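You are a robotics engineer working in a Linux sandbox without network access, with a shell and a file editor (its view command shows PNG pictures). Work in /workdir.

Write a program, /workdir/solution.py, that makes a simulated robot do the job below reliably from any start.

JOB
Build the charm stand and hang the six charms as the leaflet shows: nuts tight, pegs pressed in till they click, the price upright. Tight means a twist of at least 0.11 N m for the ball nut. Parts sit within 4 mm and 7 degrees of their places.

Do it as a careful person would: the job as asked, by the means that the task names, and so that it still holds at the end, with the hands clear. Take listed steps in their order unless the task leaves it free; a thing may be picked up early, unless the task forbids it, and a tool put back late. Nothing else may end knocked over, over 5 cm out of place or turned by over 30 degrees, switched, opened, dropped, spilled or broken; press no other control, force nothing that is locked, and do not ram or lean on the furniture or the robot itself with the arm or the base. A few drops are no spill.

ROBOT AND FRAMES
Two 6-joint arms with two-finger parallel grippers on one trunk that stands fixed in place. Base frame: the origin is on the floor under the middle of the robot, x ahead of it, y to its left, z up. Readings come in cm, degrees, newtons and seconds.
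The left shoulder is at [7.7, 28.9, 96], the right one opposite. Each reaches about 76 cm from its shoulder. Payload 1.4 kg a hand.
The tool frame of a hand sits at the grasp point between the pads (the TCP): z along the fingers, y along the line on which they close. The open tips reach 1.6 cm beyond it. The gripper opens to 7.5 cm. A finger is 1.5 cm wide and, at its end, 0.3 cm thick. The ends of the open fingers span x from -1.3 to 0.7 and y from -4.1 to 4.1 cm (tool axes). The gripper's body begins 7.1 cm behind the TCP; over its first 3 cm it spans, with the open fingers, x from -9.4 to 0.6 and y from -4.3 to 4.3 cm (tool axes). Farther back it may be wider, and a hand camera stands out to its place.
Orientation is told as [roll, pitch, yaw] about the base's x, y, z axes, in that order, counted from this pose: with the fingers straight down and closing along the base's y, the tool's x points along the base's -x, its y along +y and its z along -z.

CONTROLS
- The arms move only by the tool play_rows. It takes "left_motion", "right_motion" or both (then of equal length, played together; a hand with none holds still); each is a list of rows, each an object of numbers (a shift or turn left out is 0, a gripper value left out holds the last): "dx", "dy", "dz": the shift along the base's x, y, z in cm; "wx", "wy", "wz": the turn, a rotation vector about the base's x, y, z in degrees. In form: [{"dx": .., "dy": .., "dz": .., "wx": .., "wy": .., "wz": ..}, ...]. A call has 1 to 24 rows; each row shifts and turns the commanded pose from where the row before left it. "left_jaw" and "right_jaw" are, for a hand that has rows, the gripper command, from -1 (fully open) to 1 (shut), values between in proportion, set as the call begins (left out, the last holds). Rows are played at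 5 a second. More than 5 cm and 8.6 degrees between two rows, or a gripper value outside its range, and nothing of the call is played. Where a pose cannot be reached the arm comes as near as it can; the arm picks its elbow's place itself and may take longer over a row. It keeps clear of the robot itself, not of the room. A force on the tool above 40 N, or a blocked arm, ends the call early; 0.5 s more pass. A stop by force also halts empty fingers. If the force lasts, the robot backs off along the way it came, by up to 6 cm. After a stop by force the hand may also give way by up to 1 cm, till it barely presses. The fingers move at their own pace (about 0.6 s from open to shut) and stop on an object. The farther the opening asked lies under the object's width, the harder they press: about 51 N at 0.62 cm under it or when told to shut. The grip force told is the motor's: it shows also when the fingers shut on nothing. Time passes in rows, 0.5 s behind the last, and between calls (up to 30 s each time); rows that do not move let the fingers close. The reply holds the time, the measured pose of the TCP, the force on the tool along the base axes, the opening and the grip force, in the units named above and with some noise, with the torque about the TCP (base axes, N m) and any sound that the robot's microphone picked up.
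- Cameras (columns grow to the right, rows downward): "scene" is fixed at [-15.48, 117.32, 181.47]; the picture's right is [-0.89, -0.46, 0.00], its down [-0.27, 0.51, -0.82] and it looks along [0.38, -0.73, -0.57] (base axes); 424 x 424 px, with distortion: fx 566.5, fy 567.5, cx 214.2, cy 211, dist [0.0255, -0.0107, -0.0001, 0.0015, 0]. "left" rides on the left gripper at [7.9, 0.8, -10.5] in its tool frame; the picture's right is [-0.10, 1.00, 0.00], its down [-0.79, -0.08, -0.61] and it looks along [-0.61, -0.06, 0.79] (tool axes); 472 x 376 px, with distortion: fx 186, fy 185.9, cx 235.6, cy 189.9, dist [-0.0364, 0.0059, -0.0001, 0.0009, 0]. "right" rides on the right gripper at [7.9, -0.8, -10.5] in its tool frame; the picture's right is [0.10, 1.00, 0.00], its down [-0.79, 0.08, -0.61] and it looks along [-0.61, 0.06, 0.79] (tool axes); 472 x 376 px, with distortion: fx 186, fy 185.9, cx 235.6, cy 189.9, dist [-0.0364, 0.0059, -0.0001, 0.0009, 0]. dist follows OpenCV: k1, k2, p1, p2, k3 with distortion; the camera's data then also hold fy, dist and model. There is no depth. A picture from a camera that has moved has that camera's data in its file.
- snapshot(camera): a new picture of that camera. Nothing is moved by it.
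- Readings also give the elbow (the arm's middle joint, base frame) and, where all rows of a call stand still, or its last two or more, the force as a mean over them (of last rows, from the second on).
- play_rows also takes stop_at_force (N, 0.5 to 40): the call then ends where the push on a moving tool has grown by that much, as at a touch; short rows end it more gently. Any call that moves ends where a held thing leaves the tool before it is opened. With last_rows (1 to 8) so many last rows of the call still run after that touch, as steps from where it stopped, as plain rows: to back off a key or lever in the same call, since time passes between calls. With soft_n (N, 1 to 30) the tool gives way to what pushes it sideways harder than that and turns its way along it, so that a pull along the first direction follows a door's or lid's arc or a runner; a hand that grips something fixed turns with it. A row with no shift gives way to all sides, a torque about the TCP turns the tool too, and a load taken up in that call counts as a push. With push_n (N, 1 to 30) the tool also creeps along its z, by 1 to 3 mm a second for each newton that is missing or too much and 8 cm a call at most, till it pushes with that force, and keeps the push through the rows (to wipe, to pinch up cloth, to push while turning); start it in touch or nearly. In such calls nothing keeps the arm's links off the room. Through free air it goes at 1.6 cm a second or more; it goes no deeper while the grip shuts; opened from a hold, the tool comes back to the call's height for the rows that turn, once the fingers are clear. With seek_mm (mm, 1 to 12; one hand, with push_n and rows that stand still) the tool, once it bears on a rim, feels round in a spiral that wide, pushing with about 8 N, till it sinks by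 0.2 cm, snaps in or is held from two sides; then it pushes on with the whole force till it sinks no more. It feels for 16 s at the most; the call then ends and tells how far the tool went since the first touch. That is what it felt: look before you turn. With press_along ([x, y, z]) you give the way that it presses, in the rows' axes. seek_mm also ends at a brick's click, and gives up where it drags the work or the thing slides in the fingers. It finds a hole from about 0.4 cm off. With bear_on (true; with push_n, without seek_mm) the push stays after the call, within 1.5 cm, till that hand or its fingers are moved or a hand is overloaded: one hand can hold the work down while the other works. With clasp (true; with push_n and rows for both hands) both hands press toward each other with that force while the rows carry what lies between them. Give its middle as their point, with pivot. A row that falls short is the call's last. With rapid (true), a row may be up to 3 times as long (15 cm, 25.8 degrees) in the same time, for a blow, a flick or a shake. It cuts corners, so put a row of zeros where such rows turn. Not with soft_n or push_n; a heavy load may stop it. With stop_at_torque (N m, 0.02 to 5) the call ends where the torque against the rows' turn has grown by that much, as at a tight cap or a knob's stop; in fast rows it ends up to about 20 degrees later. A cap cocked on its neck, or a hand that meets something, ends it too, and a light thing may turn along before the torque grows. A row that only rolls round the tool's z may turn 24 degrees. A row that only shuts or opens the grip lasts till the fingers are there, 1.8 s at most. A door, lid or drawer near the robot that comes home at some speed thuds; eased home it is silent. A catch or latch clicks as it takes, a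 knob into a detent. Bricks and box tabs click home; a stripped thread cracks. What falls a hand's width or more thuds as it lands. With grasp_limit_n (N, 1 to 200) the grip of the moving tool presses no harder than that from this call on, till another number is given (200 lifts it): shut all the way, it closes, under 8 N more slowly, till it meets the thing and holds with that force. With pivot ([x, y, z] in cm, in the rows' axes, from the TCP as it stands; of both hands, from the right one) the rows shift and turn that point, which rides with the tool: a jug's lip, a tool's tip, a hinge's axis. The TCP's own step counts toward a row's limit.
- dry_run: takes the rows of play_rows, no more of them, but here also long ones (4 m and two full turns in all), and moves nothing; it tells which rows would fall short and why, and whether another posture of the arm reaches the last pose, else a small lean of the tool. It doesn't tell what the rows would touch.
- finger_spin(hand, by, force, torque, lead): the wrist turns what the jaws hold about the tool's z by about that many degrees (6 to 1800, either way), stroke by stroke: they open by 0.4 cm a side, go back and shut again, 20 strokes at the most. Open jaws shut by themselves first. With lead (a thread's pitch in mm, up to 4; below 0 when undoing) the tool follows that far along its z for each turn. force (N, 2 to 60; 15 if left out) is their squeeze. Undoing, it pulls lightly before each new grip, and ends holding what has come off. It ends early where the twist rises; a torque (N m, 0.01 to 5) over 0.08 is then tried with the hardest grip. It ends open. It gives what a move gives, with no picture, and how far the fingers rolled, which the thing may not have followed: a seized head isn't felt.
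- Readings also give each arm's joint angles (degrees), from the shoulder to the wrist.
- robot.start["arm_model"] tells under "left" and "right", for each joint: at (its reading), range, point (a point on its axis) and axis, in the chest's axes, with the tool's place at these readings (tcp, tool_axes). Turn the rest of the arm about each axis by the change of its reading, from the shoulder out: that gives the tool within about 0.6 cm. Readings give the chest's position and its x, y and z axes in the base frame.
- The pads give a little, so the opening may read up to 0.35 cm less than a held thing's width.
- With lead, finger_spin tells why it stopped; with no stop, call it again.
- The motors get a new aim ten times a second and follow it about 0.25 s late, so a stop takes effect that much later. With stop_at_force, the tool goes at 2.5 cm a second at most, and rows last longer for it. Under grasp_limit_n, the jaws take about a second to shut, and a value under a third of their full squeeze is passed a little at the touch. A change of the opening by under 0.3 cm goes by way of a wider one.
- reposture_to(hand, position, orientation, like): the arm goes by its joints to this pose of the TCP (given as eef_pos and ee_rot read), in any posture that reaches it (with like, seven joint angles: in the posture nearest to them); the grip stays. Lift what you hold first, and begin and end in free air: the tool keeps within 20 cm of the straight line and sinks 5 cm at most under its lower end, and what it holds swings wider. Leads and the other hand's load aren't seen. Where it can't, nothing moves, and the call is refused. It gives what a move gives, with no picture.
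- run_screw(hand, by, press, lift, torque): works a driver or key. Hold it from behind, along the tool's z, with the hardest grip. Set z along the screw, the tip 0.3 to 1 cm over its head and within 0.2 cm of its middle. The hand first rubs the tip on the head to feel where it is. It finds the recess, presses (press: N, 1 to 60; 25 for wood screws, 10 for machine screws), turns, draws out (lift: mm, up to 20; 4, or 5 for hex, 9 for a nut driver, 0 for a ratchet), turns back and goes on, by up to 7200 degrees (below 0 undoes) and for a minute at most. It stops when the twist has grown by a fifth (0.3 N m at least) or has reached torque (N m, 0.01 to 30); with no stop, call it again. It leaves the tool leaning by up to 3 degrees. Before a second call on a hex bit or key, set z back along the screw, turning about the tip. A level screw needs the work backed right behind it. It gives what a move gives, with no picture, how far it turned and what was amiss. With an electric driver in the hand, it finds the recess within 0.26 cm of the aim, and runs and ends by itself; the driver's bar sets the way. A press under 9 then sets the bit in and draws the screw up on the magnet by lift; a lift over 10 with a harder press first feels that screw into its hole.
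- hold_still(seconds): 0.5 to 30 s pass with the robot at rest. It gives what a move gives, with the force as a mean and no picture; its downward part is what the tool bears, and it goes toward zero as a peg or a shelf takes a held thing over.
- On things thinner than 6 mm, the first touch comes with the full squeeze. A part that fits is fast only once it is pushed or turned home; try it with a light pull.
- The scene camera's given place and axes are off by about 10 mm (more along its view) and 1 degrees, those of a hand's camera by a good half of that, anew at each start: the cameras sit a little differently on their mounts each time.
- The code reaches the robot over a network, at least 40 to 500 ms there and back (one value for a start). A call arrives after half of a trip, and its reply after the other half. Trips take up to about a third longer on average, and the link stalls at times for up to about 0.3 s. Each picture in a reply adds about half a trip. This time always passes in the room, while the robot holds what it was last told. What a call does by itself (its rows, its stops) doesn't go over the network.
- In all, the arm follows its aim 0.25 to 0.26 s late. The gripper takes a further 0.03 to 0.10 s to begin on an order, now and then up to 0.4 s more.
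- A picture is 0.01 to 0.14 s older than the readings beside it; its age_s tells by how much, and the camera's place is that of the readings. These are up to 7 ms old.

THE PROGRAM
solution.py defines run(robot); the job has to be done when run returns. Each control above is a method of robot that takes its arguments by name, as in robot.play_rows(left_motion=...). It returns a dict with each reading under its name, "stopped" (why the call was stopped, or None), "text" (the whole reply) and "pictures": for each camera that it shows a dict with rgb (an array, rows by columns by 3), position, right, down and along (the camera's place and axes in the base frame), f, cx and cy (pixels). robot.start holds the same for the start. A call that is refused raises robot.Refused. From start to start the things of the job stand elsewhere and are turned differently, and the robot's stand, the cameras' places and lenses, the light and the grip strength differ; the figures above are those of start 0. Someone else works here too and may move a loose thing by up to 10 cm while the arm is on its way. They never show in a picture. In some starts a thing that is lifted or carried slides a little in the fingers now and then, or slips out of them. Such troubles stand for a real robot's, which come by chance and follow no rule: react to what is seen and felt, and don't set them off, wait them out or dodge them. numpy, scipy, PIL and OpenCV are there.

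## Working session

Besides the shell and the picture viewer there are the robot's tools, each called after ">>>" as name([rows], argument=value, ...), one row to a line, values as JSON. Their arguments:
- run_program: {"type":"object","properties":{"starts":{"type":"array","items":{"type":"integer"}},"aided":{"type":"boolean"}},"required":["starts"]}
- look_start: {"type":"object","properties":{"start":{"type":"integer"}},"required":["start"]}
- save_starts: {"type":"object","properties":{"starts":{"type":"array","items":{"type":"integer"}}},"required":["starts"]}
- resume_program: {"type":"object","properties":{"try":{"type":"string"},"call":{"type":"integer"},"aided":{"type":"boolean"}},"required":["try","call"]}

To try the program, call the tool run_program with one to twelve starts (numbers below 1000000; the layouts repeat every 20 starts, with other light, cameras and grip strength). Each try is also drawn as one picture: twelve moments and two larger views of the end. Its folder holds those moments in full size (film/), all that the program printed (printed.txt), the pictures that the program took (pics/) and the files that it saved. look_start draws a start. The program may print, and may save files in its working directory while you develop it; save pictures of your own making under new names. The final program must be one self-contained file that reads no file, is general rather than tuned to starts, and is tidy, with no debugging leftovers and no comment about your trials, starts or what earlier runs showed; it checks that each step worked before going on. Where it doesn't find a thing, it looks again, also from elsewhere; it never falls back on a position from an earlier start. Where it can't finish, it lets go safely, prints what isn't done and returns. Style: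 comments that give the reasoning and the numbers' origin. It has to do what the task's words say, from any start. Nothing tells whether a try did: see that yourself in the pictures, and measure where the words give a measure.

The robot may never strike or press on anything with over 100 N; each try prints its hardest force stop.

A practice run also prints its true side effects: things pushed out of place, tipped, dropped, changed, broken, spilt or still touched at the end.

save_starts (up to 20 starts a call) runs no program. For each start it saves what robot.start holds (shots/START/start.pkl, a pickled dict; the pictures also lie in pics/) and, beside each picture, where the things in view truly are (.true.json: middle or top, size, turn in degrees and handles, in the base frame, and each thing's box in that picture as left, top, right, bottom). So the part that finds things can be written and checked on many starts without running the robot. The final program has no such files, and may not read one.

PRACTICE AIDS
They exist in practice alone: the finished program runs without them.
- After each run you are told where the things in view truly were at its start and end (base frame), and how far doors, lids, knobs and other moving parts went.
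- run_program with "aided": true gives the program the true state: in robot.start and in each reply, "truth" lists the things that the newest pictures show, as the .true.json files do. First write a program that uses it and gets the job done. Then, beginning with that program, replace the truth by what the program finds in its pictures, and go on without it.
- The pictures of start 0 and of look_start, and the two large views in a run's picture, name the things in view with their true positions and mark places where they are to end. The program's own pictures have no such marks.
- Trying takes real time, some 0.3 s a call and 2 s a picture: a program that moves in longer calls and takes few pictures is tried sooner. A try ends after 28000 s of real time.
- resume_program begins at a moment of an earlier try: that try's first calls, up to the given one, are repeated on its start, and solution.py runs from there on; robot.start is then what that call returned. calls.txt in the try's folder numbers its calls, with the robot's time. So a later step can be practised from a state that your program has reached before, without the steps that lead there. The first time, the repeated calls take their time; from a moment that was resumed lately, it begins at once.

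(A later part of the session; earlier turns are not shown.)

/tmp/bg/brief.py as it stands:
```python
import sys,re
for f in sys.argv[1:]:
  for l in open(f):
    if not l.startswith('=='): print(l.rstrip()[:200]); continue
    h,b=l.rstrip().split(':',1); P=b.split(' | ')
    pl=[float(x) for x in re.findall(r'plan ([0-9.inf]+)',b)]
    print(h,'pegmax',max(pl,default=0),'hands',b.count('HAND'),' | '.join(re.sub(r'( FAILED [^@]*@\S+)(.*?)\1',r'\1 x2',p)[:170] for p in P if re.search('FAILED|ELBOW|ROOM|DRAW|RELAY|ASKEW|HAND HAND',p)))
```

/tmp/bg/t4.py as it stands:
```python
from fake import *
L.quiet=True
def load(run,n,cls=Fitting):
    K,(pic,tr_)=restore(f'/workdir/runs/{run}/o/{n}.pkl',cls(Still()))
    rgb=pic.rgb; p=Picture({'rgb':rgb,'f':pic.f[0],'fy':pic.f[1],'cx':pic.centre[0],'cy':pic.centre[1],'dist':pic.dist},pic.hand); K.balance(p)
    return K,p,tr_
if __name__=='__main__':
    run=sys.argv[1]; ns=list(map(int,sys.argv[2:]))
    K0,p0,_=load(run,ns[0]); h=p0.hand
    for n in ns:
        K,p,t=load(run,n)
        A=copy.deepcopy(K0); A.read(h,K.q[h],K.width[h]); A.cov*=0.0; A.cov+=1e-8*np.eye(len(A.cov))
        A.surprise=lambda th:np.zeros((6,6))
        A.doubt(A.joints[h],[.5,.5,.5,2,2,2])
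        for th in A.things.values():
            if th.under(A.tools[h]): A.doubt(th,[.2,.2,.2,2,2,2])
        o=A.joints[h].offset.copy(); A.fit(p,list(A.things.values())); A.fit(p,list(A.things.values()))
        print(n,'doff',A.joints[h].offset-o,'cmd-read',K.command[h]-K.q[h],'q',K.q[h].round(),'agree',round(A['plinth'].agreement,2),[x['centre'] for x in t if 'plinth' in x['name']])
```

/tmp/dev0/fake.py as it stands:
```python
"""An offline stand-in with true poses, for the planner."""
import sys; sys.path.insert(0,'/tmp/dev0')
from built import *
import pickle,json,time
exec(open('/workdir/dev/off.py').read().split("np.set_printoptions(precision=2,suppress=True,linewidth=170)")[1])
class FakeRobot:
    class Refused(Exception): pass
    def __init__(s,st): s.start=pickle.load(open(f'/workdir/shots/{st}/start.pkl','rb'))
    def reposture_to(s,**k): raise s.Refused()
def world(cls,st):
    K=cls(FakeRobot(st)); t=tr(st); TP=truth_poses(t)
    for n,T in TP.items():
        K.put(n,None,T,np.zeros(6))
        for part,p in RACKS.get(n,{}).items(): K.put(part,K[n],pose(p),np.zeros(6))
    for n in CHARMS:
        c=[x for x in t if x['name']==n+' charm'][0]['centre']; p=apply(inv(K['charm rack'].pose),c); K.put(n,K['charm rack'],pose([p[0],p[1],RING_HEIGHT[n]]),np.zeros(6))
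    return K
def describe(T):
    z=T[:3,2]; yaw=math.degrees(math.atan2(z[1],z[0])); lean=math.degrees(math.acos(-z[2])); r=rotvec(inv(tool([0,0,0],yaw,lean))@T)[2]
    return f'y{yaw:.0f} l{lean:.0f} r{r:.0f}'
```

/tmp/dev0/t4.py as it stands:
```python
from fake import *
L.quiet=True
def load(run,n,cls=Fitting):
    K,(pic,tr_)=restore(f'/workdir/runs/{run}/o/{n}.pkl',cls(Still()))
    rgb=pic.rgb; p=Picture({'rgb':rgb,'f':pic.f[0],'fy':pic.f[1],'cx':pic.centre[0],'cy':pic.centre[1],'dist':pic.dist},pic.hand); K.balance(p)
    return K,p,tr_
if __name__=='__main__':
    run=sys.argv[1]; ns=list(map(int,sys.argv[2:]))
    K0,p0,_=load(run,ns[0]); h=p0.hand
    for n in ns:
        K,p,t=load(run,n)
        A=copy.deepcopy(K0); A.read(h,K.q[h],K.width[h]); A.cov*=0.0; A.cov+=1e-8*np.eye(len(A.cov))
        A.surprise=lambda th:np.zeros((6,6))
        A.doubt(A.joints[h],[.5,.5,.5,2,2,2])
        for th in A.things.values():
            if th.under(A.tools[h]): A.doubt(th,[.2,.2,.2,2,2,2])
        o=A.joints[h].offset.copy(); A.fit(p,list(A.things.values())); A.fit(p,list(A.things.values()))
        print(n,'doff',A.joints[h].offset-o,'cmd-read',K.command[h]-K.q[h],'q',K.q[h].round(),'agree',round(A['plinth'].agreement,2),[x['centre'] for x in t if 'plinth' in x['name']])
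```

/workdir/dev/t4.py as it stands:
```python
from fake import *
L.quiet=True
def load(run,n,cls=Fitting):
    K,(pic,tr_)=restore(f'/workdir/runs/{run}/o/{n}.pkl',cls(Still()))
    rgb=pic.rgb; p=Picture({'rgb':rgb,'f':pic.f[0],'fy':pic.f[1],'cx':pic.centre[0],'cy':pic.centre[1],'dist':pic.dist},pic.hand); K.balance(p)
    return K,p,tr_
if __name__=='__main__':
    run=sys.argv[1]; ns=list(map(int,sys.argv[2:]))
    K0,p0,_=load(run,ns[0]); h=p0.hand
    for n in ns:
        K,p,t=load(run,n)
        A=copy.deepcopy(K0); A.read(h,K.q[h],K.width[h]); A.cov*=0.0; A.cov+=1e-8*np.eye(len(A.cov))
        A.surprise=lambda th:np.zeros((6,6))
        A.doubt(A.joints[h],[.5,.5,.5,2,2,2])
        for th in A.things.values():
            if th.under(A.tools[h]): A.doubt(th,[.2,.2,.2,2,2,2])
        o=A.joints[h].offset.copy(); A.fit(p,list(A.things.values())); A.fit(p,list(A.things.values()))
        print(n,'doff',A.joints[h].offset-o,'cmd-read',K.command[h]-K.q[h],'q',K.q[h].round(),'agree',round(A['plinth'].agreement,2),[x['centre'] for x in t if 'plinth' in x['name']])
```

```bash
cd /workdir; cat dev/sim.py; python3 dev/brief.py src/40_vision.py
```

```text
"""Offline run of the whole flow with perfect sight and contact-free motion: sim.py STARTS"""
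from fake import *
import built,traceback
class Ideal:
    class Refused(Exception): pass
    def __init__(s,st):
        s.start=pickle.load(open(f'/workdir/shots/{st}/start.pkl','rb')); s.K=None; s.clock=0; s.calls=0; s.last=s.start; s.want={}; s.bad=set(); s.least=9
        s.q={h:posture(h,tool_reading(s.start,h)) for h in HANDS}; s.cmd={h:s.q[h].copy() for h in HANDS}; s.w=dict.fromkeys(HANDS,7.5); s.strokes=0
    def reply(s,stopped=None):
        r={'stopped':stopped,'text':'','clock':s.clock}; s.calls+=1; L.calls=s.calls; L.clock=s.clock
        for h in HANDS:
            T=chain(h,s.q[h])[0]; r[h+'_eef_pos']=T[:3,3]; r[h+'_ee_rot']=Rotation.from_matrix(T[:3,:3]@DOWN).as_euler('xyz',degrees=True); r[h+'_gripper_width']=s.w[h]
        return r
    def reposture_to(s,hand,**k): s.cmd[hand]=s.q[hand].copy(); s.clock+=1; return s.reply()
    def play_rows(s,**k):
        K=s.K; hands=[h for h in HANDS if h+'_motion' in k]; n=len(k[hands[0]+'_motion']); s.clock+=n*.2+.7
        for h in hands:
            if h+'_jaw' in k: s.w[h]=3.75*(1-k[h+'_jaw']) or s.want.get(h,2.6)
            O=K.obstacles([h]) if n>4 else None; load=[(t.shape,inv(K.tools[h].pose)@t.pose) for t in K.load(h)]
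            for row in k[h+'_motion']:
                T=chain(h,s.cmd[h])[0]; d=np.array([row.get(x,0) for x in ('dx','dy','dz','wx','wy','wz')])
                s.cmd[h]=posture(h,pose(T[:3,3]+d[:3],rot(d[3:])@T[:3,:3])); t=trailing(h,s.q[h]); c=s.cmd[h]-K.bearing(h,s.q[h]); s.q[h]=np.clip(s.q[h],c-t,c+t)
                if O and d.any() and s.tag=='travel':
                    B=K.arm(h,s.q[h],s.w[h]); r=O.room(B+[(sh,B[2][1]@T) for sh,T in load],2); s.least=min(s.least,r)
        if 'stop_at_torque' in k:
            s.strokes+=1
            if s.strokes%4 in (3,0): return s.reply('torque grew')
        return s.reply()
class Sim(Job):
    def look(s,hand,*a,**k):
        s.robot.clock+=1.5; s.robot.looks=getattr(s.robot,'looks',0)+1
        for t in s.things.values(): t.tally=np.array([[20,20],[20,20]])
        s.cov*=0.5
    def push(s,forces,*a,**k): s.sounds+='snap'*(max(norm(f) for f,_ in forces.values())>6)
    def route(s,*a): s.asked=a; return super().route(*a)
    def travel(s,*a,**k):
        s.robot.tag='travel'
        try: return super().travel(*a,**k)
        finally: s.robot.tag=''
    def clasp(s,name,hand,grip): s.robot.want[hand]=grip.width-.1; super().clasp(name,hand,grip); s.robot.want.pop(hand); s[name].local=twist(s.random.normal(size=6)*IN_FINGERS*(2 if kind_of(name)=='peg' else 1.2))@s[name].local
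    def grab(s,name,hold,force): s.robot.want[hold.hand]=hold.grip.width-.1; super().grab(name,hold,force); s.robot.want.pop(hold.hand)
    def feel(s,name): pass
    def wiggle(s,hand,by=0): s.robot.clock+=3.3
    def catch_thread(s,name,seat,error): return np.array([True]),s.offsets(name,seat)
    def tighten(s,name): s[name].local=s.homes[name]; s.robot.strokes=0; super().tighten(name)
    def enter(s,name,seat,probe):
        r=super().enter(name,seat,probe); e=s.q[s.holder(name)][2]; s.notes.append(f'e{e:.0f}'+' ELBOW'*int(e<42)); return r
    def hand_over(s,*a): s.notes.append('HAND'); super().hand_over(*a)
    def set_down(s,*a): s.notes.append('RELAY'); super().set_down(*a)
    def pick(s,name,hold): s.notes.append(f'{hold.hand[0]}{hold.cost:.1f}'+(' ASKEW %.0f'%rotvec(hold.turn)[2] if name=='header' and abs(rotvec(hold.turn)[2])>1 else '')); super().pick(name,hold)
    def let_go(s,name,seat,*a,**k):
        if name in CHARMS and abs(heading(seat.local))>1: s.notes.append('ASKEW %.0f'%heading(seat.local))
        super().let_go(name,seat,*a,**k)
    def next_hole(s):
        r=super().next_hole(); s.notes.append(f'hole {2.5-r[0].local[1,3]/4.6+1:.0f} {r[1]} tilt {r[3]} plan {s.pressing(r[1],r[0],r[2],grips_of(s.starts(r[1])))[0] if not s.holder(r[1]) else 0:.1f}'); return r
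    def draw_near(s,n,h,f,*r):
        a=s[n].pose; super().draw_near(n,h,f,*r); b=s[n].pose
        if gap(a,b)[0]>.1: s.notes.append(f'{n} {a[:2,3].round()} {heading(a):.0f} ({f(a):.1f}) -> {b[:2,3].round()} {heading(b):.0f} ({f(b):.1f})')
def make(st):
    R=Ideal(st); R.tag=''; K=Sim(R); R.K=K; W=world(Job,st)
    for n,t in W.things.items(): K.put(n,t.parent and K[t.parent.name],t.local,np.zeros(6))
    K.random=np.random.default_rng(int(os.environ.get('SEED',0))+st)
    for h in HANDS: K.joints[h].nudge(K.random.normal(size=6)*JOINT_OFFSETS*.8)
    K.cov*=0.01; K.pictures={h:Picture(R.start['pictures'][h],h) for h in HANDS}; K.take_stock(); K.notes=[]
    return K
if __name__=='__main__':
  L.quiet=not os.environ.get('V')
  for st in map(int,sys.argv[1:]):
    K=make(st); R=K.robot; t0=time.time(); out=[]
    if st==5 and not hasattr(K,'turn_round'): K['plinth'].local=K['plinth'].local@pose(R=rot([0,0,180]))
    for what,step,*args in K.steps():
        what=what or 'DRAW'
        K.notes=[]; R.least=9
        if what.startswith(tuple(os.environ.get('SKIP','#').split(','))): continue
        for i in range(2):
            K.whim=.7*i
            try: step(*args); break
            except Failed as e:
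                K.notes.append('FAILED '+str(e)+' @'+'>'.join(f.name for f in traceback.extract_tb(e.__traceback__)[1:]))
                write(K,getattr(K,'asked',None),f'/tmp/sim_{st}_{what.replace(" ","_")}_{i}.pkl')
                K.recover()
        else:
            if any(K.load(h) for h in HANDS) and what[:3]=='peg': break
            for h in HANDS:
                for t in K.load(h): K.forget(t.name); K.jaws(h,7.5)
            if isinstance(args[-1],Seat):
                n=args[0] if isinstance(args[0],str) else 'header' if what=='header' else next(p for p in list(K.things)+list(K.lost) if p[:4]=='peg ' and p!='peg rack' and p not in K.homes); seat=args[-1]
                K.put(n,K[seat.base],seat.local,np.zeros(6)); K.homes[n]=seat.local
        if R.least<0.15: K.notes.append(f'ROOM {R.least:.2f}')
        if K.notes: out.append(what.replace('stand within reach','DRAW')+': '+' '.join(K.notes))
        if what==os.environ.get('LAST'): break
    print(f'== {st} calls {R.calls} looks {R.looks} clock {R.clock:.0f} cpu {time.time()-t0:.0f}:',' | '.join(out),flush=True)
# ---------------------------------------------------------------- pictures


def sample(image, uv):
    count = uv.size // 2
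    grid = np.zeros((count // 512 + 1, 512, 2), np.float32)  # remap takes no long rows
    grid.reshape(-1, 2)[:count] = uv.reshape(-1, 2)
    values = cv2.remap(image, grid, None, cv2.INTER_LINEAR, borderMode=cv2.BORDER_REPLICATE)
    return values.reshape(-1, *image.shape[2:])[:count].reshape(uv.shape[:-1] + image.shape[2:])


def likeness(tint, colour):
    """From 0 to 1: how well tints (two log ratios and lightness) fit rows of the palette."""
    u, v, along, across, darkest, lightest = np.moveaxis(colour, -1, 0)
    size = np.hypot(u, v)
    a = ((tint[..., 0] * u + tint[..., 1] * v) / size - size) / along
    b = (tint[..., 0] * v - tint[..., 1] * u) / (size * across)
    c = np.maximum(np.maximum(darkest - tint[..., 2], tint[..., 2] - lightest), 0) / 0.12
    a *= a
    return np.exp(-0.5 * (a * a + b * b + c * c))


class Picture:
    """A hand camera's picture with its lens."""

    def __init__(self, data, hand):
        self.hand = hand
        self.rgb = np.asarray(data["rgb"], np.float32) / 255
        self.size = np.array(self.rgb.shape[1::-1])
        self.f = np.array([data["f"], data.get("fy", data["f"])])
        self.centre = np.array([data["cx"], data["cy"]])
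        self.dist = np.array(data.get("dist", np.zeros(5)), float)
        log = np.log(cv2.GaussianBlur(self.rgb, (0, 0), 0.8) + 0.02)
        self.tint = np.dstack([log[..., 0] - log[..., 1], log[..., 1] - log[..., 2], log[..., 1]])
        self.maps = {}

    def project(self, Q):
        depth = np.maximum(Q[..., 2], 0.1)
        x, y = Q[..., 0] / depth, Q[..., 1] / depth
        r = np.minimum(x * x + y * y, 4)
        k1, k2, p1, p2 = self.dist[:4]
        k = 1 + r * (k1 + k2 * r)
        uv = np.stack([x * k + 2 * p1 * x * y + p2 * (r + 2 * x * x), y * k + p1 * (r + 2 * y * y) + 2 * p2 * x * y], -1)
        return uv * self.f + self.centre

    def within(self, Q, uv, margin=4):
        return (Q[..., 2] > 2) & (uv > margin).all(-1) & (uv < self.size - 1 - margin).all(-1)

    def map(self, material):
        if material not in self.maps:
            self.maps[material] = likeness(self.tint, PALETTE[material]).astype(np.float32)
        return self.maps[material]

    def lookup(self, Q, material):
        """The likeness to a material at points in the camera's frame; 0 outside the picture."""
        uv = self.project(Q)
        return sample(self.map(material), uv) * self.within(Q, uv, 0)

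    def rate(self, probes, poses):
        """For each pose in the camera's frame: the material inside an outline, less that outside it."""
        points = np.einsum("kij,nj->kni", poses[:, :3, :3], probes[:, :6].reshape(-1, 3)) + poses[:, None, :3, 3]
        points = points.reshape(len(poses), -1, 2, 3).astype(np.float32)
        total = np.zeros(len(poses))
        for material in np.unique(probes[:, 6]).astype(int):
            found = self.lookup(points[:, probes[:, 6] == material], material)
            total += (found[..., 0] * (1 - found[..., 1])).sum(1)
        return total / len(probes)

    def steps(self, marks, uv, normal, reach):
        """Looks across each edge, reach pixels either way, for the step of colour that it should make.

        Returns each pixel's exact offset and score, and whether the edge can be seen where it should be."""
        t = np.arange(-reach - 2, reach + 3.0)
        path = uv[:, None] + t[:, None] * normal[:, None]
        side = 0.8 * normal[:, None, ::-1] * [1, -1]
        rgb = (sample(self.rgb, path) + sample(self.rgb, path + side) + sample(self.rgb, path - side)) / 3
        tint = sample(self.tint, path)
        material, kind = marks[:, 10].astype(int), marks[:, 11, None]
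        like = likeness(tint, PALETTE[material][:, None])
        inside, outside = like[:, :-4], like[:, 4:]
        step = rgb[:, 2:] - rgb[:, :-2]
        size = np.linalg.norm(step, axis=2)
        before, at, after = size[:, :-2], size[:, 1:-1], size[:, 2:]
        peak = (at > before) & (at >= after)
        offset = t[2:-2] + np.where(peak, (before - after) / np.minimum(2 * (before - 2 * at + after), -1e-6), 0)
        pale = (material >= M["white"])[:, None]  # as pale as the room, so anything may lie beyond
        fitting = np.select([kind == HOLE, kind == CREASE, pale],
                            [(0.2 + 0.8 * outside) * (step[:, 1:-1].sum(2) > 0), 0.5 * inside * outside, 0.1 + 0.9 * inside],
                            (0.05 + 0.95 * inside) * (1 - 0.9 * outside))
        middle = [reach, reach + 4]
        dark = likeness(tint[:, middle], PALETTE[M["black"]]).min(1) > 0.5
        blends = pale[:, 0] & (like[:, middle].min(1) > 0.4) & (at[:, reach] < 0.03)
        return offset, peak * fitting * at ** 2 / (at ** 2 + 0.05 ** 2), ~dark & ~blends

    def match(self, marks, uv, normal, spread):
        """Each edge's likeliest offset within about spread pixels, its weight, and whether it can be seen."""
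        offset, score, visible = self.steps(marks, uv, normal, int(2.5 * spread.max()) + 1)
        score = score * np.exp(-0.5 * (offset / spread[:, None]) ** 2)
        best = np.arange(len(score)), score.argmax(1)
        return offset[best], score[best] ** 2 / (score.sum(1) + 0.05), visible


# ---------------------------------------------------------------- the estimate
# The readings are off by degrees, but mostly through a constant offset in each joint and in
# each arm's foot. One Kalman filter holds those, the cameras' seats and the pose of each thing, and is
# corrected by the things' edges in every picture. So a held part and its hole are always
# placed by the same measure.

SLACK = np.array([0.08, 0.08, 0.08, 0.16, 0.16, 0.16])  # what constant offsets leave unexplained at the tool
ON_TABLE = np.array([1.0, 1.0, 0, 0, 0, 2.5])            # the ways in which a thing slides, per cm
IN_FINGERS = np.array([0.15, 0.02, 0.15, 0.4, 2.0, 0.4])  # and how a part settles in a grip, in the tool's axes
# Pegs slide in the grooves of their rack, and the rail sways on the loose posts.
SHIFTY = {("peg", "peg rack"): [0.6, 0, 0, 0, 0, 0], ("rail", "plinth"): [0.4, 0.25, 0.1, 0.1, 1.5, 0.8]}
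# The spreads and the foot's mean pose come from a calibration of the arms by their cameras.
JOINT_OFFSETS = np.array([0.5, 0.6, 0.7, 3.0, 1.4, 3.0])
FOOT, FOOT_SPREAD = np.array([-0.35, 0, -0.05, 0, -0.85, 0]), np.array([0.3, 0.3, 0.3, 0.2, 0.5, 0])


def twist(d):
    return pose(d[:3], rot(d[3:]))


def twists(d):
    poses = np.tile(np.eye(4), (len(d), 1, 1))
    poses[:, :3, :3] = Rotation.from_rotvec(d[:, 3:], degrees=True).as_matrix()
    poses[:, :3, 3] = d[:, :3]
    return poses


def carry(T):
    """Turns a small shift and turn of a frame into those of the frame in which T is its pose."""
    R, (x, y, z) = T[:3, :3], np.radians(T[:3, 3])
    A = np.zeros((6, 6))
    A[:3, :3] = A[3:, 3:] = R
    A[:3, 3:] = np.array([[0, -z, y], [z, 0, -x], [-y, x, 0]]) @ R
    return A


class Frame:
    """A thing, hand or camera, with its pose in its parent's frame."""

    def __init__(self, name, shape=None, parent=None, local=None):
        self.name, self.shape, self.parent = name, shape, parent
        self.local = np.eye(4) if local is None else local
        self.rows = None       # its six places in the filter
        # For edges across x and across y: how many of their points the last picture could show,
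        # and how many of those were where they should be.
        self.tally = np.zeros((2, 2), int)

    @property
    def seen(self):
        return self.tally[0].sum()

    @property
    def agreement(self):
        return self.tally[1].sum() / max(self.seen, 1)

    @property
    def pose(self):
        return self.local if self.parent is None else self.parent.pose @ self.local

    def under(self, other):
        return self is other or (self.parent is not None and self.parent.under(other))

    def response(self, n):
        """How it moves, in its own axes, with each of the filter's n numbers."""
        J = np.zeros((6, n)) if self.parent is None else carry(inv(self.local)) @ self.parent.response(n)
        if self.rows is not None:
            J[:, self.rows] += np.eye(6)
        return J

    def nudge(self, d):
        self.local = self.local @ twist(d)


def sag(q):
    """How far the arm's weight bends each joint beyond its reading, by the same calibration."""
    _, shoulder, elbow, wrist, side, _ = np.radians(q).T
    fore, lean = np.sin(shoulder + elbow - math.radians(BEND)), math.pi - shoulder - elbow - wrist
    return np.stack([0 * fore, 0.26 * np.sin(shoulder) + 0.68 * fore, -0.46 * fore, 0.59 * np.sin(lean),
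                     0.47 * np.cos(lean) * np.cos(side), 0 * fore]).T
< truncated lines 274-358 >
...y(self[name]):
            self.lost[thing.name] = self.things.pop(thing.name)

    def state(self):
        return self.cov.copy(), [dict(vars(frame)) for frame in self.frames]

    def restore(self, state):
        self.cov = state[0].copy()
        for frame, fields in zip(self.frames, state[1]):
            vars(frame).update(fields)

    def fade(self, frame, home, keep):
        """Keeps only that share of how a frame differs from its home pose."""
        frame.local = between(home, frame.local, keep)
        self.cov[frame.rows] *= keep
        self.cov[:, frame.rows] *= keep

    def read(self, hand, q, width):
        """Takes new readings. The unexplained part of the error fades as the arm moves on."""
        joints, tool_frame = self.joints[hand], self.tools[hand]
        moved = norm(q - joints.q)
        keep = math.exp(-moved / 60 - 0.05 * min(moved, 1))
        joints.read(q)
        self.fade(tool_frame, np.eye(4), keep)
        self.doubt(tool_frame, SLACK * math.sqrt(1 - keep ** 2))
        self.doubt(joints, np.full(6, 0.002 * math.sqrt(moved)))
        for s, finger in zip((1, -1), self.fingers[hand]):
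            finger.local = pose(s * width / 2 * Y)

    def relative(self, frame, other):
        """How frame moves against other, in other's axes, with each of the filter's numbers."""
        n = len(self.cov)
        return carry(inv(other.pose) @ frame.pose) @ frame.response(n) - other.response(n)

    def uncertainty(self, frame, other, point=(0, 0, 0)):
        """Standard deviations, along frame's axes, of its point against other."""
        J = carry(pose(-np.asarray(point, float))) @ self.relative(other, frame)
        return np.sqrt(np.diag(J @ self.cov @ J.T))

    def bodies(self):
        return [*self.things.values(), *self.tools.values(), *self.fingers["left"], *self.fingers["right"]]

    def balance(self, pic):
        """Takes out the camera's colour cast, which the table in its first picture gives."""
        if pic.hand not in self.white:
            grid = np.stack(np.meshgrid(np.arange(30.0, 70), np.arange(-35.0, 35), [TABLE]), -1).reshape(-1, 3)
            Q = apply(inv(self.eyes[pic.hand].pose), grid)
            uv = pic.project(Q)
            tints = sample(pic.tint, uv[pic.within(Q, uv)][None])[0]
            self.white[pic.hand] = np.median(tints[tints[:, 2] > np.percentile(tints[:, 2], 55)], axis=0)
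        pic.tint -= self.white[pic.hand]

    def marks(self, pic, things):
        """Points about 3 pixels apart on the visible edges: rows as from Shape.edges, and whose they are."""
        camera = self.eyes[pic.hand].pose
        to_camera = inv(camera)
        rows, points = [np.zeros((0, 13))], [np.zeros((0, 3))]
        for i, thing in enumerate(things):
            T = to_camera @ thing.pose
            E = thing.shape.edges(inv(T)[:3, 3])
            Q = apply(T, E[:, :3])
            uv = pic.project(Q)
            length = np.linalg.norm(pic.project(Q + 0.01 * E[:, 3:6] @ T[:3, :3].T) - uv, axis=1) * 100 * E[:, 9]
            keep = pic.within(Q, uv) & (np.diff(np.floor(np.cumsum(np.minimum(length, 3)) / 3), prepend=0) > 0)
            keep &= Q[:, 2] > 6  # nearer than that, a millimetre is more than the search reaches
            if kind_of(thing.name) == "peg":
                # The sheen along its top would be taken for the room behind it.
                keep &= (E[:, 6:9] @ thing.pose[2, :3] < 0.6) | (np.abs(E[:, 6]) > 0.3)
            rows.append(np.column_stack([E[keep], np.full(keep.sum(), i)]))
            points.append(Q[keep])
        rows, points = np.vstack(rows), np.vstack(points)
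        rays, free = unit(points), np.ones(len(rows), bool)
        for body in self.bodies():
            T = to_camera @ body.pose
            back = inv(T)
            own = np.array([thing is body for thing in things])[rows[:, 12].astype(int)]
            gripper = body.name not in self.things
            for planes, middle, radius, opaque in body.shape.solids:
                middle = apply(T, middle)
                near = free & (np.linalg.norm(np.cross(rays, middle), axis=1) < radius + 0.3) & ~(own & gripper)
                if opaque and near.any():
                    # The gripper is taken a little larger, so that its edges aren't mistaken for a part's.
                    free[near] = ~blocked(back[:3, 3], apply(back, points[near]), planes, 0.15 if gripper else -0.02)
        return rows[free]

    def linearise(self, pic, things, marks):
        """Where the marks fall in the picture, their normals, their depth and their response.

        That is given both to a move in the camera's axes and to each of the filter's numbers."""
        eye = self.eyes[pic.hand]
        to_camera = inv(eye.pose)
        owner = marks[:, 12].astype(int)
        T = np.array([to_camera @ thing.pose for thing in things])[owner]
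        Q, tangent, out = np.einsum("nij,nkj->kni", T[:, :3, :3], marks[:, :9].reshape(-1, 3, 3))
        Q = Q + T[:, :3, 3]
        uv = pic.project(Q)
        lens = np.stack([(pic.project(Q + 0.01 * axis) - uv) * 100 for axis in np.eye(3)], -1)
        normal = unit(np.einsum("nij,nj->ni", lens, tangent)[:, ::-1] * [1, -1])
        G = np.einsum("ni,nij->nj", normal, lens)
        sign = np.where((G * out).sum(1) < 0, -1, 1)[:, None]
        G = sign * np.hstack([G, np.radians(np.cross(Q, G))])
        J = np.zeros((len(marks), len(self.cov)))
        for i in np.unique(owner):
            J[owner == i] = G[owner == i] @ self.relative(things[i], eye)
        return uv, normal * sign, Q[:, 2], G, J

    def correct(self, J, offset, weight, moved):
        """One step of the iterated filter; moved is how far the earlier steps went."""
        used = np.nonzero(J.any(0))[0]
        J, cov = J[:, used], self.cov[:, used]
        information = J.T @ (J * weight[:, None])
        gain = np.linalg.solve(np.eye(len(used)) + cov[used] @ information, cov.T).T
        total = gain @ (J.T @ (weight * offset) + information @ moved[used])
        for frame in self.frames:
            frame.nudge((total - moved)[frame.rows])
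        gained = gain @ information @ cov.T
        return total, (gained + gained.T) / 2

    def anneal(self, score, G, cov):
        """The offsets, by a move with that covariance, which put most marks on steps; and their log odds."""
        count, reach = len(G), score.shape[1] // 2
        A = G @ np.linalg.cholesky(cov + 1e-9 * np.eye(6))
        moves = self.random.normal(size=(700, 6)) * np.linspace(0, 1.6, 700)[:, None]
        for blur in (4.0, 2.6, 1.7, 1.1, 1.0):
            table = np.minimum(cv2.filter2D(score, -1, np.exp(-0.5 * (np.arange(-9.0, 10) / blur) ** 2)[None]), 1)
            columns = np.clip(np.rint(moves @ A.T).astype(int) + reach, 0, 2 * reach)
            odds = table[np.arange(count), columns].sum(1) * 0.6 / (1 + count / 120) - 0.5 * (moves ** 2).sum(1)
            best = moves[np.argsort(-odds)[:15]]
            # Steps that move the marks by about the blur, and so go far along what few marks fix.
            stride = np.linalg.cholesky(np.linalg.inv(np.eye(6) + A.T @ A * 6 / (count * blur ** 2)))
            moves = np.vstack([best, np.repeat(best, 20, 0) + self.random.normal(size=(300, 6)) @ stride.T])
        return A @ best[0], odds.max()

    def surprise(self, thing):
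        """The covariance of what may happen to a thing unannounced: a push, or a slide in the fingers."""
        if thing.parent in self.tools.values():
            A = carry(inv(thing.local)) * IN_FINGERS * 5
        elif thing.parent is None:
            A = np.diag(ON_TABLE * 0.7)
        else:
            A = np.diag(SHIFTY.get((kind_of(thing.name), thing.parent.name), np.zeros(6)))
        return A @ A.T

    def catch(self, pic, things, marks):
        """Brings the estimate near enough for a narrow search, the best seen things first.

        Each move is tried on a whole thing's edges, so that no edge is taken for its neighbour."""
        eye, owner = self.eyes[pic.hand], marks[:, 12].astype(int)
        families = [np.array([other.under(thing) for other in things])[owner] for thing in things]
        moved, told = np.zeros(len(self.cov)), np.zeros_like(self.cov)
        for thing, family in sorted(zip(things, families), key=lambda pair: -pair[1].sum()):
            own = marks[family][::max(1, math.ceil(family.sum() / 160))]
            if len(own) < 8 or thing.rows is None:
                continue
            uv, normal, _, G, J = self.linearise(pic, things, own)
            R, extra = self.relative(thing, eye), self.surprise(thing)
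            covs = [R @ self.cov @ R.T, R @ self.cov @ R.T + R[:, thing.rows] @ extra @ R[:, thing.rows].T]
            reach = 2.2 * math.sqrt(((G @ covs[1]) * G).sum(1).max())
            if reach < 3:
                continue
            score = pic.steps(own, uv, normal, int(min(reach + 4, 45)))[1]
            offset, odds = self.anneal(score, G, covs[0])
            if extra.any():
                other, other_odds = self.anneal(score, G, covs[1])
                if other_odds > odds + 4:
                    log("   surprise", thing.name, odds, other_odds, np.abs(other).max())  #D
                    self.cov[thing.rows, thing.rows] += extra
                    offset = other
            hits = pic.match(own, uv + offset[:, None] * normal, normal, np.full(len(own), 1.5))[1]
            step, gained = self.correct(J, offset, hits * (hits.mean() > 0.15) * 8 / (8 + len(own)), 0 * moved)
            moved, told = moved + step, told + gained
            self.cov -= gained
        self.cov += told
        return moved

    def fit(self, pic, things):
        """Draws the estimate onto the picture, first by a wide search and then by a narrow one."""
        for thing in things:
            thing.tally = np.zeros((2, 2), int)
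        moved = self.catch(pic, things, self.marks(pic, things)) if things else None
        marks = self.marks(pic, things) if things else []
        if len(marks) < 8:
            return
        owner = marks[:, 12].astype(int)
        # The errors along one thing's edges go together, so many points count for less each.
        crowd = 1 + np.bincount(owner)[owner] / 30
        for spread in (2.2, 1.6, 1.2, 1.0):
            uv, normal, depth, G, J = self.linearise(pic, things, marks)
            offset, weight, visible = pic.match(marks, uv, normal, np.hypot(spread, 0.04 * pic.f[0] / depth))
            variance = (0.3 ** 2 + (0.02 * pic.f[0] / depth) ** 2 + 0.1 * (spread - 1) ** 2) * crowd
            moved, gained = self.correct(J, offset, weight / variance, moved)
        self.cov -= gained
        telling = visible & (marks[:, 11] == OUTLINE)
        for i, thing in enumerate(things):
            own = telling & (owner == i)
            axes = (inv(self.eyes[pic.hand].pose) @ self.root(thing).pose)[:3, :2]
            across = np.abs(G[own, :3] @ axes).argmax(1)
            thing.tally = np.array([np.bincount(k, minlength=2) for k in (across, across[weight[own] > 0.2])])

    def probes(self, pic, things, frame, margin, most=70, eye=None):
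        """Pairs of points just inside and outside the coloured outlines, in frame's axes.

        With eye, a point in those axes, they are all taken, not only those that pic should show."""
        if eye is None:
            marks = self.marks(pic, things)
        rows = []
        for i, thing in enumerate(things):
            T = inv(frame.pose) @ thing.pose
            E = marks[marks[:, 12] == i] if eye is None else thing.shape.edges(apply(inv(T), eye))
            E = E[(E[:, 11] == OUTLINE) & (E[:, 10] < M["white"])]
            P, out = apply(T, E[:, :3]), E[:, 6:9] @ T[:3, :3].T
            rows.append(np.column_stack([P - min(margin, 0.45) * out, P + margin * out, E[:, 10], E[:, 9]]))
        rows = np.vstack(rows)
        if len(rows) > most:
            share = np.cumsum(np.ones(len(rows)) if eye is None else rows[:, 7])
            rows = rows[np.searchsorted(share, (np.arange(most) + 0.5) * share[-1] / most)]
        return rows

    def climb(self, pic, probes, start, spread, rounds=4, tries=200):
        """A random search for the best pose near start, in ever smaller steps."""
        for i in range(rounds):
            steps = self.random.normal(size=(tries, 6)) * spread * 0.55 ** i
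            steps[0] = 0
            poses = start @ twists(steps)
            rating = pic.rate(probes, poses)
            start = poses[rating.argmax()]
        return start, rating.max()

    def aim(self, pic, things):
        """Turns a camera whose direction is still vague until the known things fall into place."""
        eye = self.eyes[pic.hand]
        probes = self.probes(pic, things, eye, 0.8, 120)
        if len(probes) > 20:
            turn = self.climb(pic, probes, np.eye(4), [0, 0, 0, 4, 4, 3], 4, 700)[0]
            marks = self.marks(pic, things)
            uv, normal, _, _, J = self.linearise(pic, things, marks)
            points = np.array([apply(turn @ inv(eye.pose) @ things[int(m[12])].pose, m[:3]) for m in marks])
            offset = ((pic.project(points) - uv) * normal).sum(1)
            self.cov -= self.correct(J, offset, np.full(len(marks), 0.3 / len(marks)), np.zeros(len(self.cov)))[1]

    def seat(self, pic):
        """Finds how the camera sits on its hand from where the open fingers show."""
        eye, fingers = self.eyes[pic.hand], self.fingers[pic.hand]
        probes = self.probes(pic, fingers, eye, 0.25, 80)
        eye.local = eye.local @ inv(self.climb(pic, probes, np.eye(4), [0.6, 0.6, 0.9, 0, 0, 0], 5, 400)[0])
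        self.fit(pic, fingers)
        return min(finger.agreement for finger in fingers) > 0.6

    def root(self, thing):
        return thing if thing.parent is None else self.root(thing.parent)

    def family(self, thing):
        return [other for other in self.things.values() if other.under(thing)]

    def search(self, pic, things, places, headings):
        """The best pose on the table for things[0] and what it carries, and its rating."""
        camera = self.eyes[pic.hand].pose
        to_camera = inv(camera)
        found = []
        for angle in headings:
            eye = rot([0, 0, -angle]) @ (camera[:3, 3] - places.mean(0))
            probes = self.probes(pic, things, things[0], 1.0, 40, eye)
            poses = np.tile(flat(0, 0, angle), (len(places), 1, 1))
            poses[:, :3, 3] = places
            rating = pic.rate(probes, to_camera @ poses)
            found += [(rating[i], poses[i]) for i in np.argsort(-rating)[:2]]
        best = None, 0.0
        for _, T in sorted(found, key=lambda f: -f[0])[:6]:
            probes = self.probes(pic, things, things[0], 0.5, 90, apply(inv(T), camera[:3, 3]))
            T, rating = self.climb(pic, probes, to_camera @ T, [0.7, 0.7, 0, 0, 0, 3 * (len(headings) > 1)], 3, 80)
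            best = max(best, (camera @ T, rating), key=lambda f: f[1])
        return best
```

```bash
cd /workdir; cat dev/top.py | head -30; python3 dev/pr.py 043 | head -90
```

```text
"""top views: top.py STARTS -> v/a.png"""
from sim import *
def top(K,label,sc=4.2):
    im=np.full((int(72*sc),int(112*sc),3),255,np.uint8); P=lambda p:np.int32(np.c_[(46-p[:,1])*sc,(86-p[:,0])*sc])
    for y in range(-60,50,10): cv2.line(im,*map(tuple,P(np.array([[14,y],[86,y]])).tolist()),(225,225,225) if y else (170,170,170))
    for x in range(20,90,10): cv2.line(im,*map(tuple,P(np.array([[x,-66],[x,46]])).tolist()),(225,225,225) if x!=50 else (170,170,170))
    for shape,T in [(t.shape,t.pose) for t in K.things.values()]+K.fixed[4:]:
        cv2.polylines(im,[cv2.convexHull(P(apply(T,shape.corners)))],True,(0,0,200) if shape is K['plinth'].shape else (60,60,60))
    for t in tr(K.st):
        if not any(k in t['name'] for k in ('charm','post','rail','nut','plinth','price','header')): p=P(np.array([t['centre']]))[0]; cv2.circle(im,tuple(p.tolist()),3,(200,0,0),-1); cv2.putText(im,t['name'][:12],tuple((p+4).tolist()),0,.35,(200,0,0))
    cv2.putText(im,label,(4,18),0,.7,(0,0,0),2); return im
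if __name__=='__main__':
    L.quiet=True; ims=[]
    for st in map(int,sys.argv[1:]): K=make(st); K.st=st; ims.append(top(K,str(st)))
    sheet(ims,3,'/workdir/v/a.png')
100 h6l a4 e48 p7s14 MOVE1.1/-6 | h1l a2 e37 p7p18 | h1l a2 e37 p7s14 | h2r a2 e48 p7p18 | h2r a-2 e37 p7s14 | h3r a2 e40 p7s14 | h4l a1 e52 p7s14 | h5l a-3 e68 p7p18 | h5l a-3 e67 p7p18 | h5l a-2 e64 p7p18 | h5l a-2 e63 p7s14
101 h6l a-2 e57 p7s14 | h1l a2 e50 p7p18 | h1l a2 e45 p7 | h1l a1 e46 p7s14 | h5l a-2 e76 p7p18 | h5l a-2 e75 p7p18 | h5l a-1 e75 p7p18 | h5l a-2 e77 p7s14 | h4l a2 e61 p7s14 | h2r a-2 e78 p7s14 | h3r a1 e57 p7s14
103 h6r a2 e39 p7p18 | h6r a2 e41 p7s14 | h1l a1 e48 p7s18 | h5r a1 e42 p7p18 | h5r a2 e43 p7s14 | h4l a2 e39 p7s14 | h3r a1 e50 p7p18 | h3r a1 e55 p7s14 | h2r a-2 e68 p7s14
107 h1l a2 e39 p7p18 | h1l a2 e41 p7s18 | h6l a-2 e41 p7s14 | h5l a-2 e69 p7s14 | h4l a1 e50 p7s14 | h3l a1 e41 p7s14 | h2r a-2 e65 p7s14
109 h1l a1 e57 p7s14 | h6r a2 e45 p7s14 | h2r a-2 e69 p7s14 | h3r a2 e57 p7p18 | h3r a1 e58 p7s14 | h4r a1 e44 p7s14 | h5l a2 e35 p7s14
111 h6l a4 e47 p7p18p7 MOVE6.6/8 | h5l a2 e34 p7p18p28 MOVE1.2/-7 | h5l a3 e49 p7 | nohook | h4l a2 e40 p7p7 | h5r a3 e41 p7p18p28 MOVE0.5/4 | h5r a1 e43 p7p18p28 | h5r a2 e48 p7 | h5r a1 e33 p7p18p28 MOVE0.5/3 | h5r a3 e53 p7 | h5r a3 e47 p7 | h5r a2 e42 p7 | h5r a2 e40 p7p18 | h5r a1 e41 p7p18 | nohook | h2r a-1 e88 p7 | h2r a-1 e81 p7p18 | h2r a-2 e82 p7 MOVE0.9/-1 | h2r a-0 e77 p7p18p28 | h2r a-1 e81 p7p18 | h2r a-1 e80 p7s18 | h5r a3 e56 p7p18
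112 h6l a5 e39 p7 MOVE2.4/7 | h6l a4 e35 p7 MOVE3.5/1 | nohook | h4l a0 e43 p7p7 MOVE0.6/11 | h6r a2 e36 p7p7 MOVE1.0/-1 | h5r a2 e50 p7p7
113 h6r a1 e47 p7p18 MOVE0.8/2 | h6r a3 e41 p7s14 | h1l a0 e42 p7s18 | h2r a-2 e52 p7p18 | h2r a-1 e43 p7p18 | h2r a-2 e46 p7s14 | h3r a2 e37 p7s14 | h4l a0 e79 p7s14 | h5l a1 e85 p7s14
114 h6l a-2 e60 p7s14 | h1l a1 e46 p7p18 | h1l a1 e48 p7s14 | h5l a-2 e82 p7s14 | h4l a1 e66 p7p18 | h4l a1 e63 p7s18 | h3l a1 e51 p7s18 | h2r a-3 e55 p7p18 | h2r a-2 e51 p7p18 | h2r a-2 e54 p7s14
115 h6r a2 e37 p7s14
116 h6r a3 e46 p7s14 | h1r a5 e59 p7p18 MOVE4.9/20 | h1r a-2 e44 p7p18 | h1r a-2 e48 p7s18 | h5l a1 e42 p7s14 | h4l a-0 e56 p7s14 | h3r a1 e46 p7s14 | h2r a1 e48 p7s18
118 h6l a5 e42 p7p18p7 MOVE4.9/9 | h1r a-1 e44 p7p18 | h1r a5 e66 p7s14 MOVE1.1/6 | h2r a-1 e59 p7s14 | h3r a2 e50 p7p18 | h3r a2 e51 p7p18 | h3r a1 e56 p7s14
```

```bash
cd /workdir/dev; time python3 top.py 11 12 15 18 10 4 5 9 0
```

```text
real	0m3.747s
user	0m3.522s
sys	0m0.134s
```

View /workdir/v/a.png

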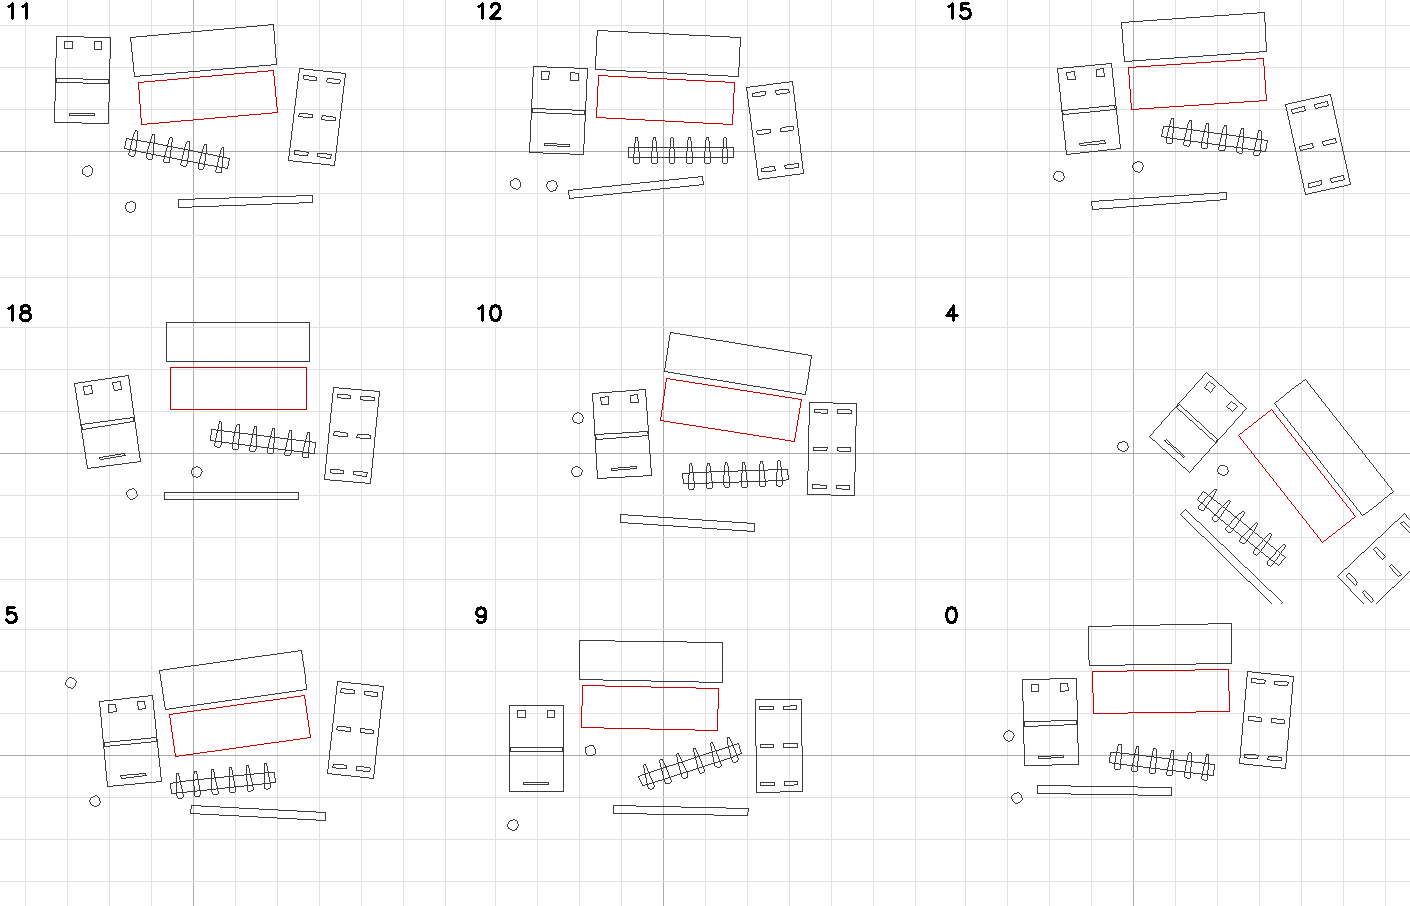

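```bash
cd /workdir; cat dev/t4.py | head -20; cat dev/fake.py | head -40; ls runs | tr '\n' ' ' | cut -c1-1500; grep -l -E "slipped|slid in" runs/*/log.txt | wc -l; grep -E "FAILED.*(slipped|slid in)|failed:.*(slipped|slid in)" runs/*/log.txt | cut -c1-170; df -h /workdir | tail -1
```

```text
from fake import *
L.quiet=True
def load(run,n,cls=Fitting):
    K,(pic,tr_)=restore(f'/workdir/runs/{run}/o/{n}.pkl',cls(Still()))
    rgb=pic.rgb; p=Picture({'rgb':rgb,'f':pic.f[0],'fy':pic.f[1],'cx':pic.centre[0],'cy':pic.centre[1],'dist':pic.dist},pic.hand); K.balance(p)
    return K,p,tr_
if __name__=='__main__':
    run=sys.argv[1]; ns=list(map(int,sys.argv[2:]))
    K0,p0,_=load(run,ns[0]); h=p0.hand
    for n in ns:
        K,p,t=load(run,n)
        A=copy.deepcopy(K0); A.read(h,K.q[h],K.width[h]); A.cov*=0.0; A.cov+=1e-8*np.eye(len(A.cov))
        A.surprise=lambda th:np.zeros((6,6))
        A.doubt(A.joints[h],[.5,.5,.5,2,2,2])
        for th in A.things.values():
            if th.under(A.tools[h]): A.doubt(th,[.2,.2,.2,2,2,2])
        o=A.joints[h].offset.copy(); A.fit(p,list(A.things.values())); A.fit(p,list(A.things.values()))
        print(n,'doff',A.joints[h].offset-o,'cmd-read',K.command[h]-K.q[h],'q',K.q[h].round(),'agree',round(A['plinth'].agreement,2),[x['centre'] for x in t if 'plinth' in x['name']])
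"""An offline stand-in with true poses, for the planner."""
import sys; sys.path.insert(0,'/workdir/dev')
import subprocess,os; os.environ.get("NOBUILD") or subprocess.run([sys.executable,"/workdir/dev/build.py"])
from built import *
import pickle,json,time
exec(open('/workdir/dev/off.py').read().split("np.set_printoptions(precision=2,suppress=True,linewidth=170)")[1])
class FakeRobot:
    class Refused(Exception): pass
    def __init__(s,st): s.start=pickle.load(open(f'/workdir/shots/{st}/start.pkl','rb'))
    def reposture_to(s,**k): raise s.Refused()
def world(cls,st):
    K=cls(FakeRobot(st)); t=tr(st); TP=truth_poses(t)
    for n,T in TP.items():
        K.put(n,None,T,np.zeros(6))
        for part,p in RACKS.get(n,{}).items(): K.put(part,K[n],pose(p),np.zeros(6))
    for n in CHARMS:
        c=[x for x in t if x['name']==n+' charm'][0]['centre']; p=apply(inv(K['charm rack'].pose),c); K.put(n,K['charm rack'],pose([p[0],p[1],RING_HEIGHT[n]]),np.zeros(6))
    return K
def describe(T):
    z=T[:3,2]; yaw=math.degrees(math.atan2(z[1],z[0])); lean=math.degrees(math.acos(-z[2])); r=rotvec(inv(tool([0,0,0],yaw,lean))@T)[2]
    return f'y{yaw:.0f} l{lean:.0f} r{r:.0f}'
002_start1 003_start0 004_start14 005_start14 006_start1 006_start13 006_start14 006_start17 007_start0 007_start3 008_start0 008_start11 008_start12 008_start15 008_start2 008_start4 008_start5 008_start9 009_start0 009_start14 010_start14 010_start7 011_start0 011_start15 011_start3 012_start0 012_start14 012_start7 013_start0 013_start14 013_start2 014_start13 014_start2 015_start0 015_start2 015_start7 016_start0 016_start2 016_start7 017_start7 018_start2 019_start7 020_start2 021_start2 022_start2 023_start2 024_start2 025_start2 026_start2 027_start2 028_start2 029_start2 030_start1 030_start13 030_start2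 030_start7 031_start2 032_start7 033_start20 033_start21 033_start22 033_start23 033_start26 033_start27 033_start28 033_start29 033_start31 033_start33 033_start34 033_start37 034_start20 035_start20 036_start20 037_start40 037_start41 037_start42 037_start43 037_start44 037_start45 037_start46 037_start52 037_start54 037_start56 038_start60 038_start61 038_start62 038_start63 038_start66 038_start67 038_start69 038_start71 038_start72 038_start73 038_start76 038_start79 039_start80 039_start81 039_start83 039_start86 039_start87 039_start89 039_start90 039_start91 039_start92 039_start93 039_start96 039_start99 040_start89 041_start3 041_start89 042_start89 043_start100 043_start101 043_start103 043_start107 043_start109 043_start111 043_start112 043_start113 043_start114 043_start115 043_start116 043_start118 
1
runs/039_start87/log.txt:[21|36] FAILED install ('post 0',) it has slid in the fingers install>fetch>pick
/dev/vda        252G   14G   68G  17% /
```

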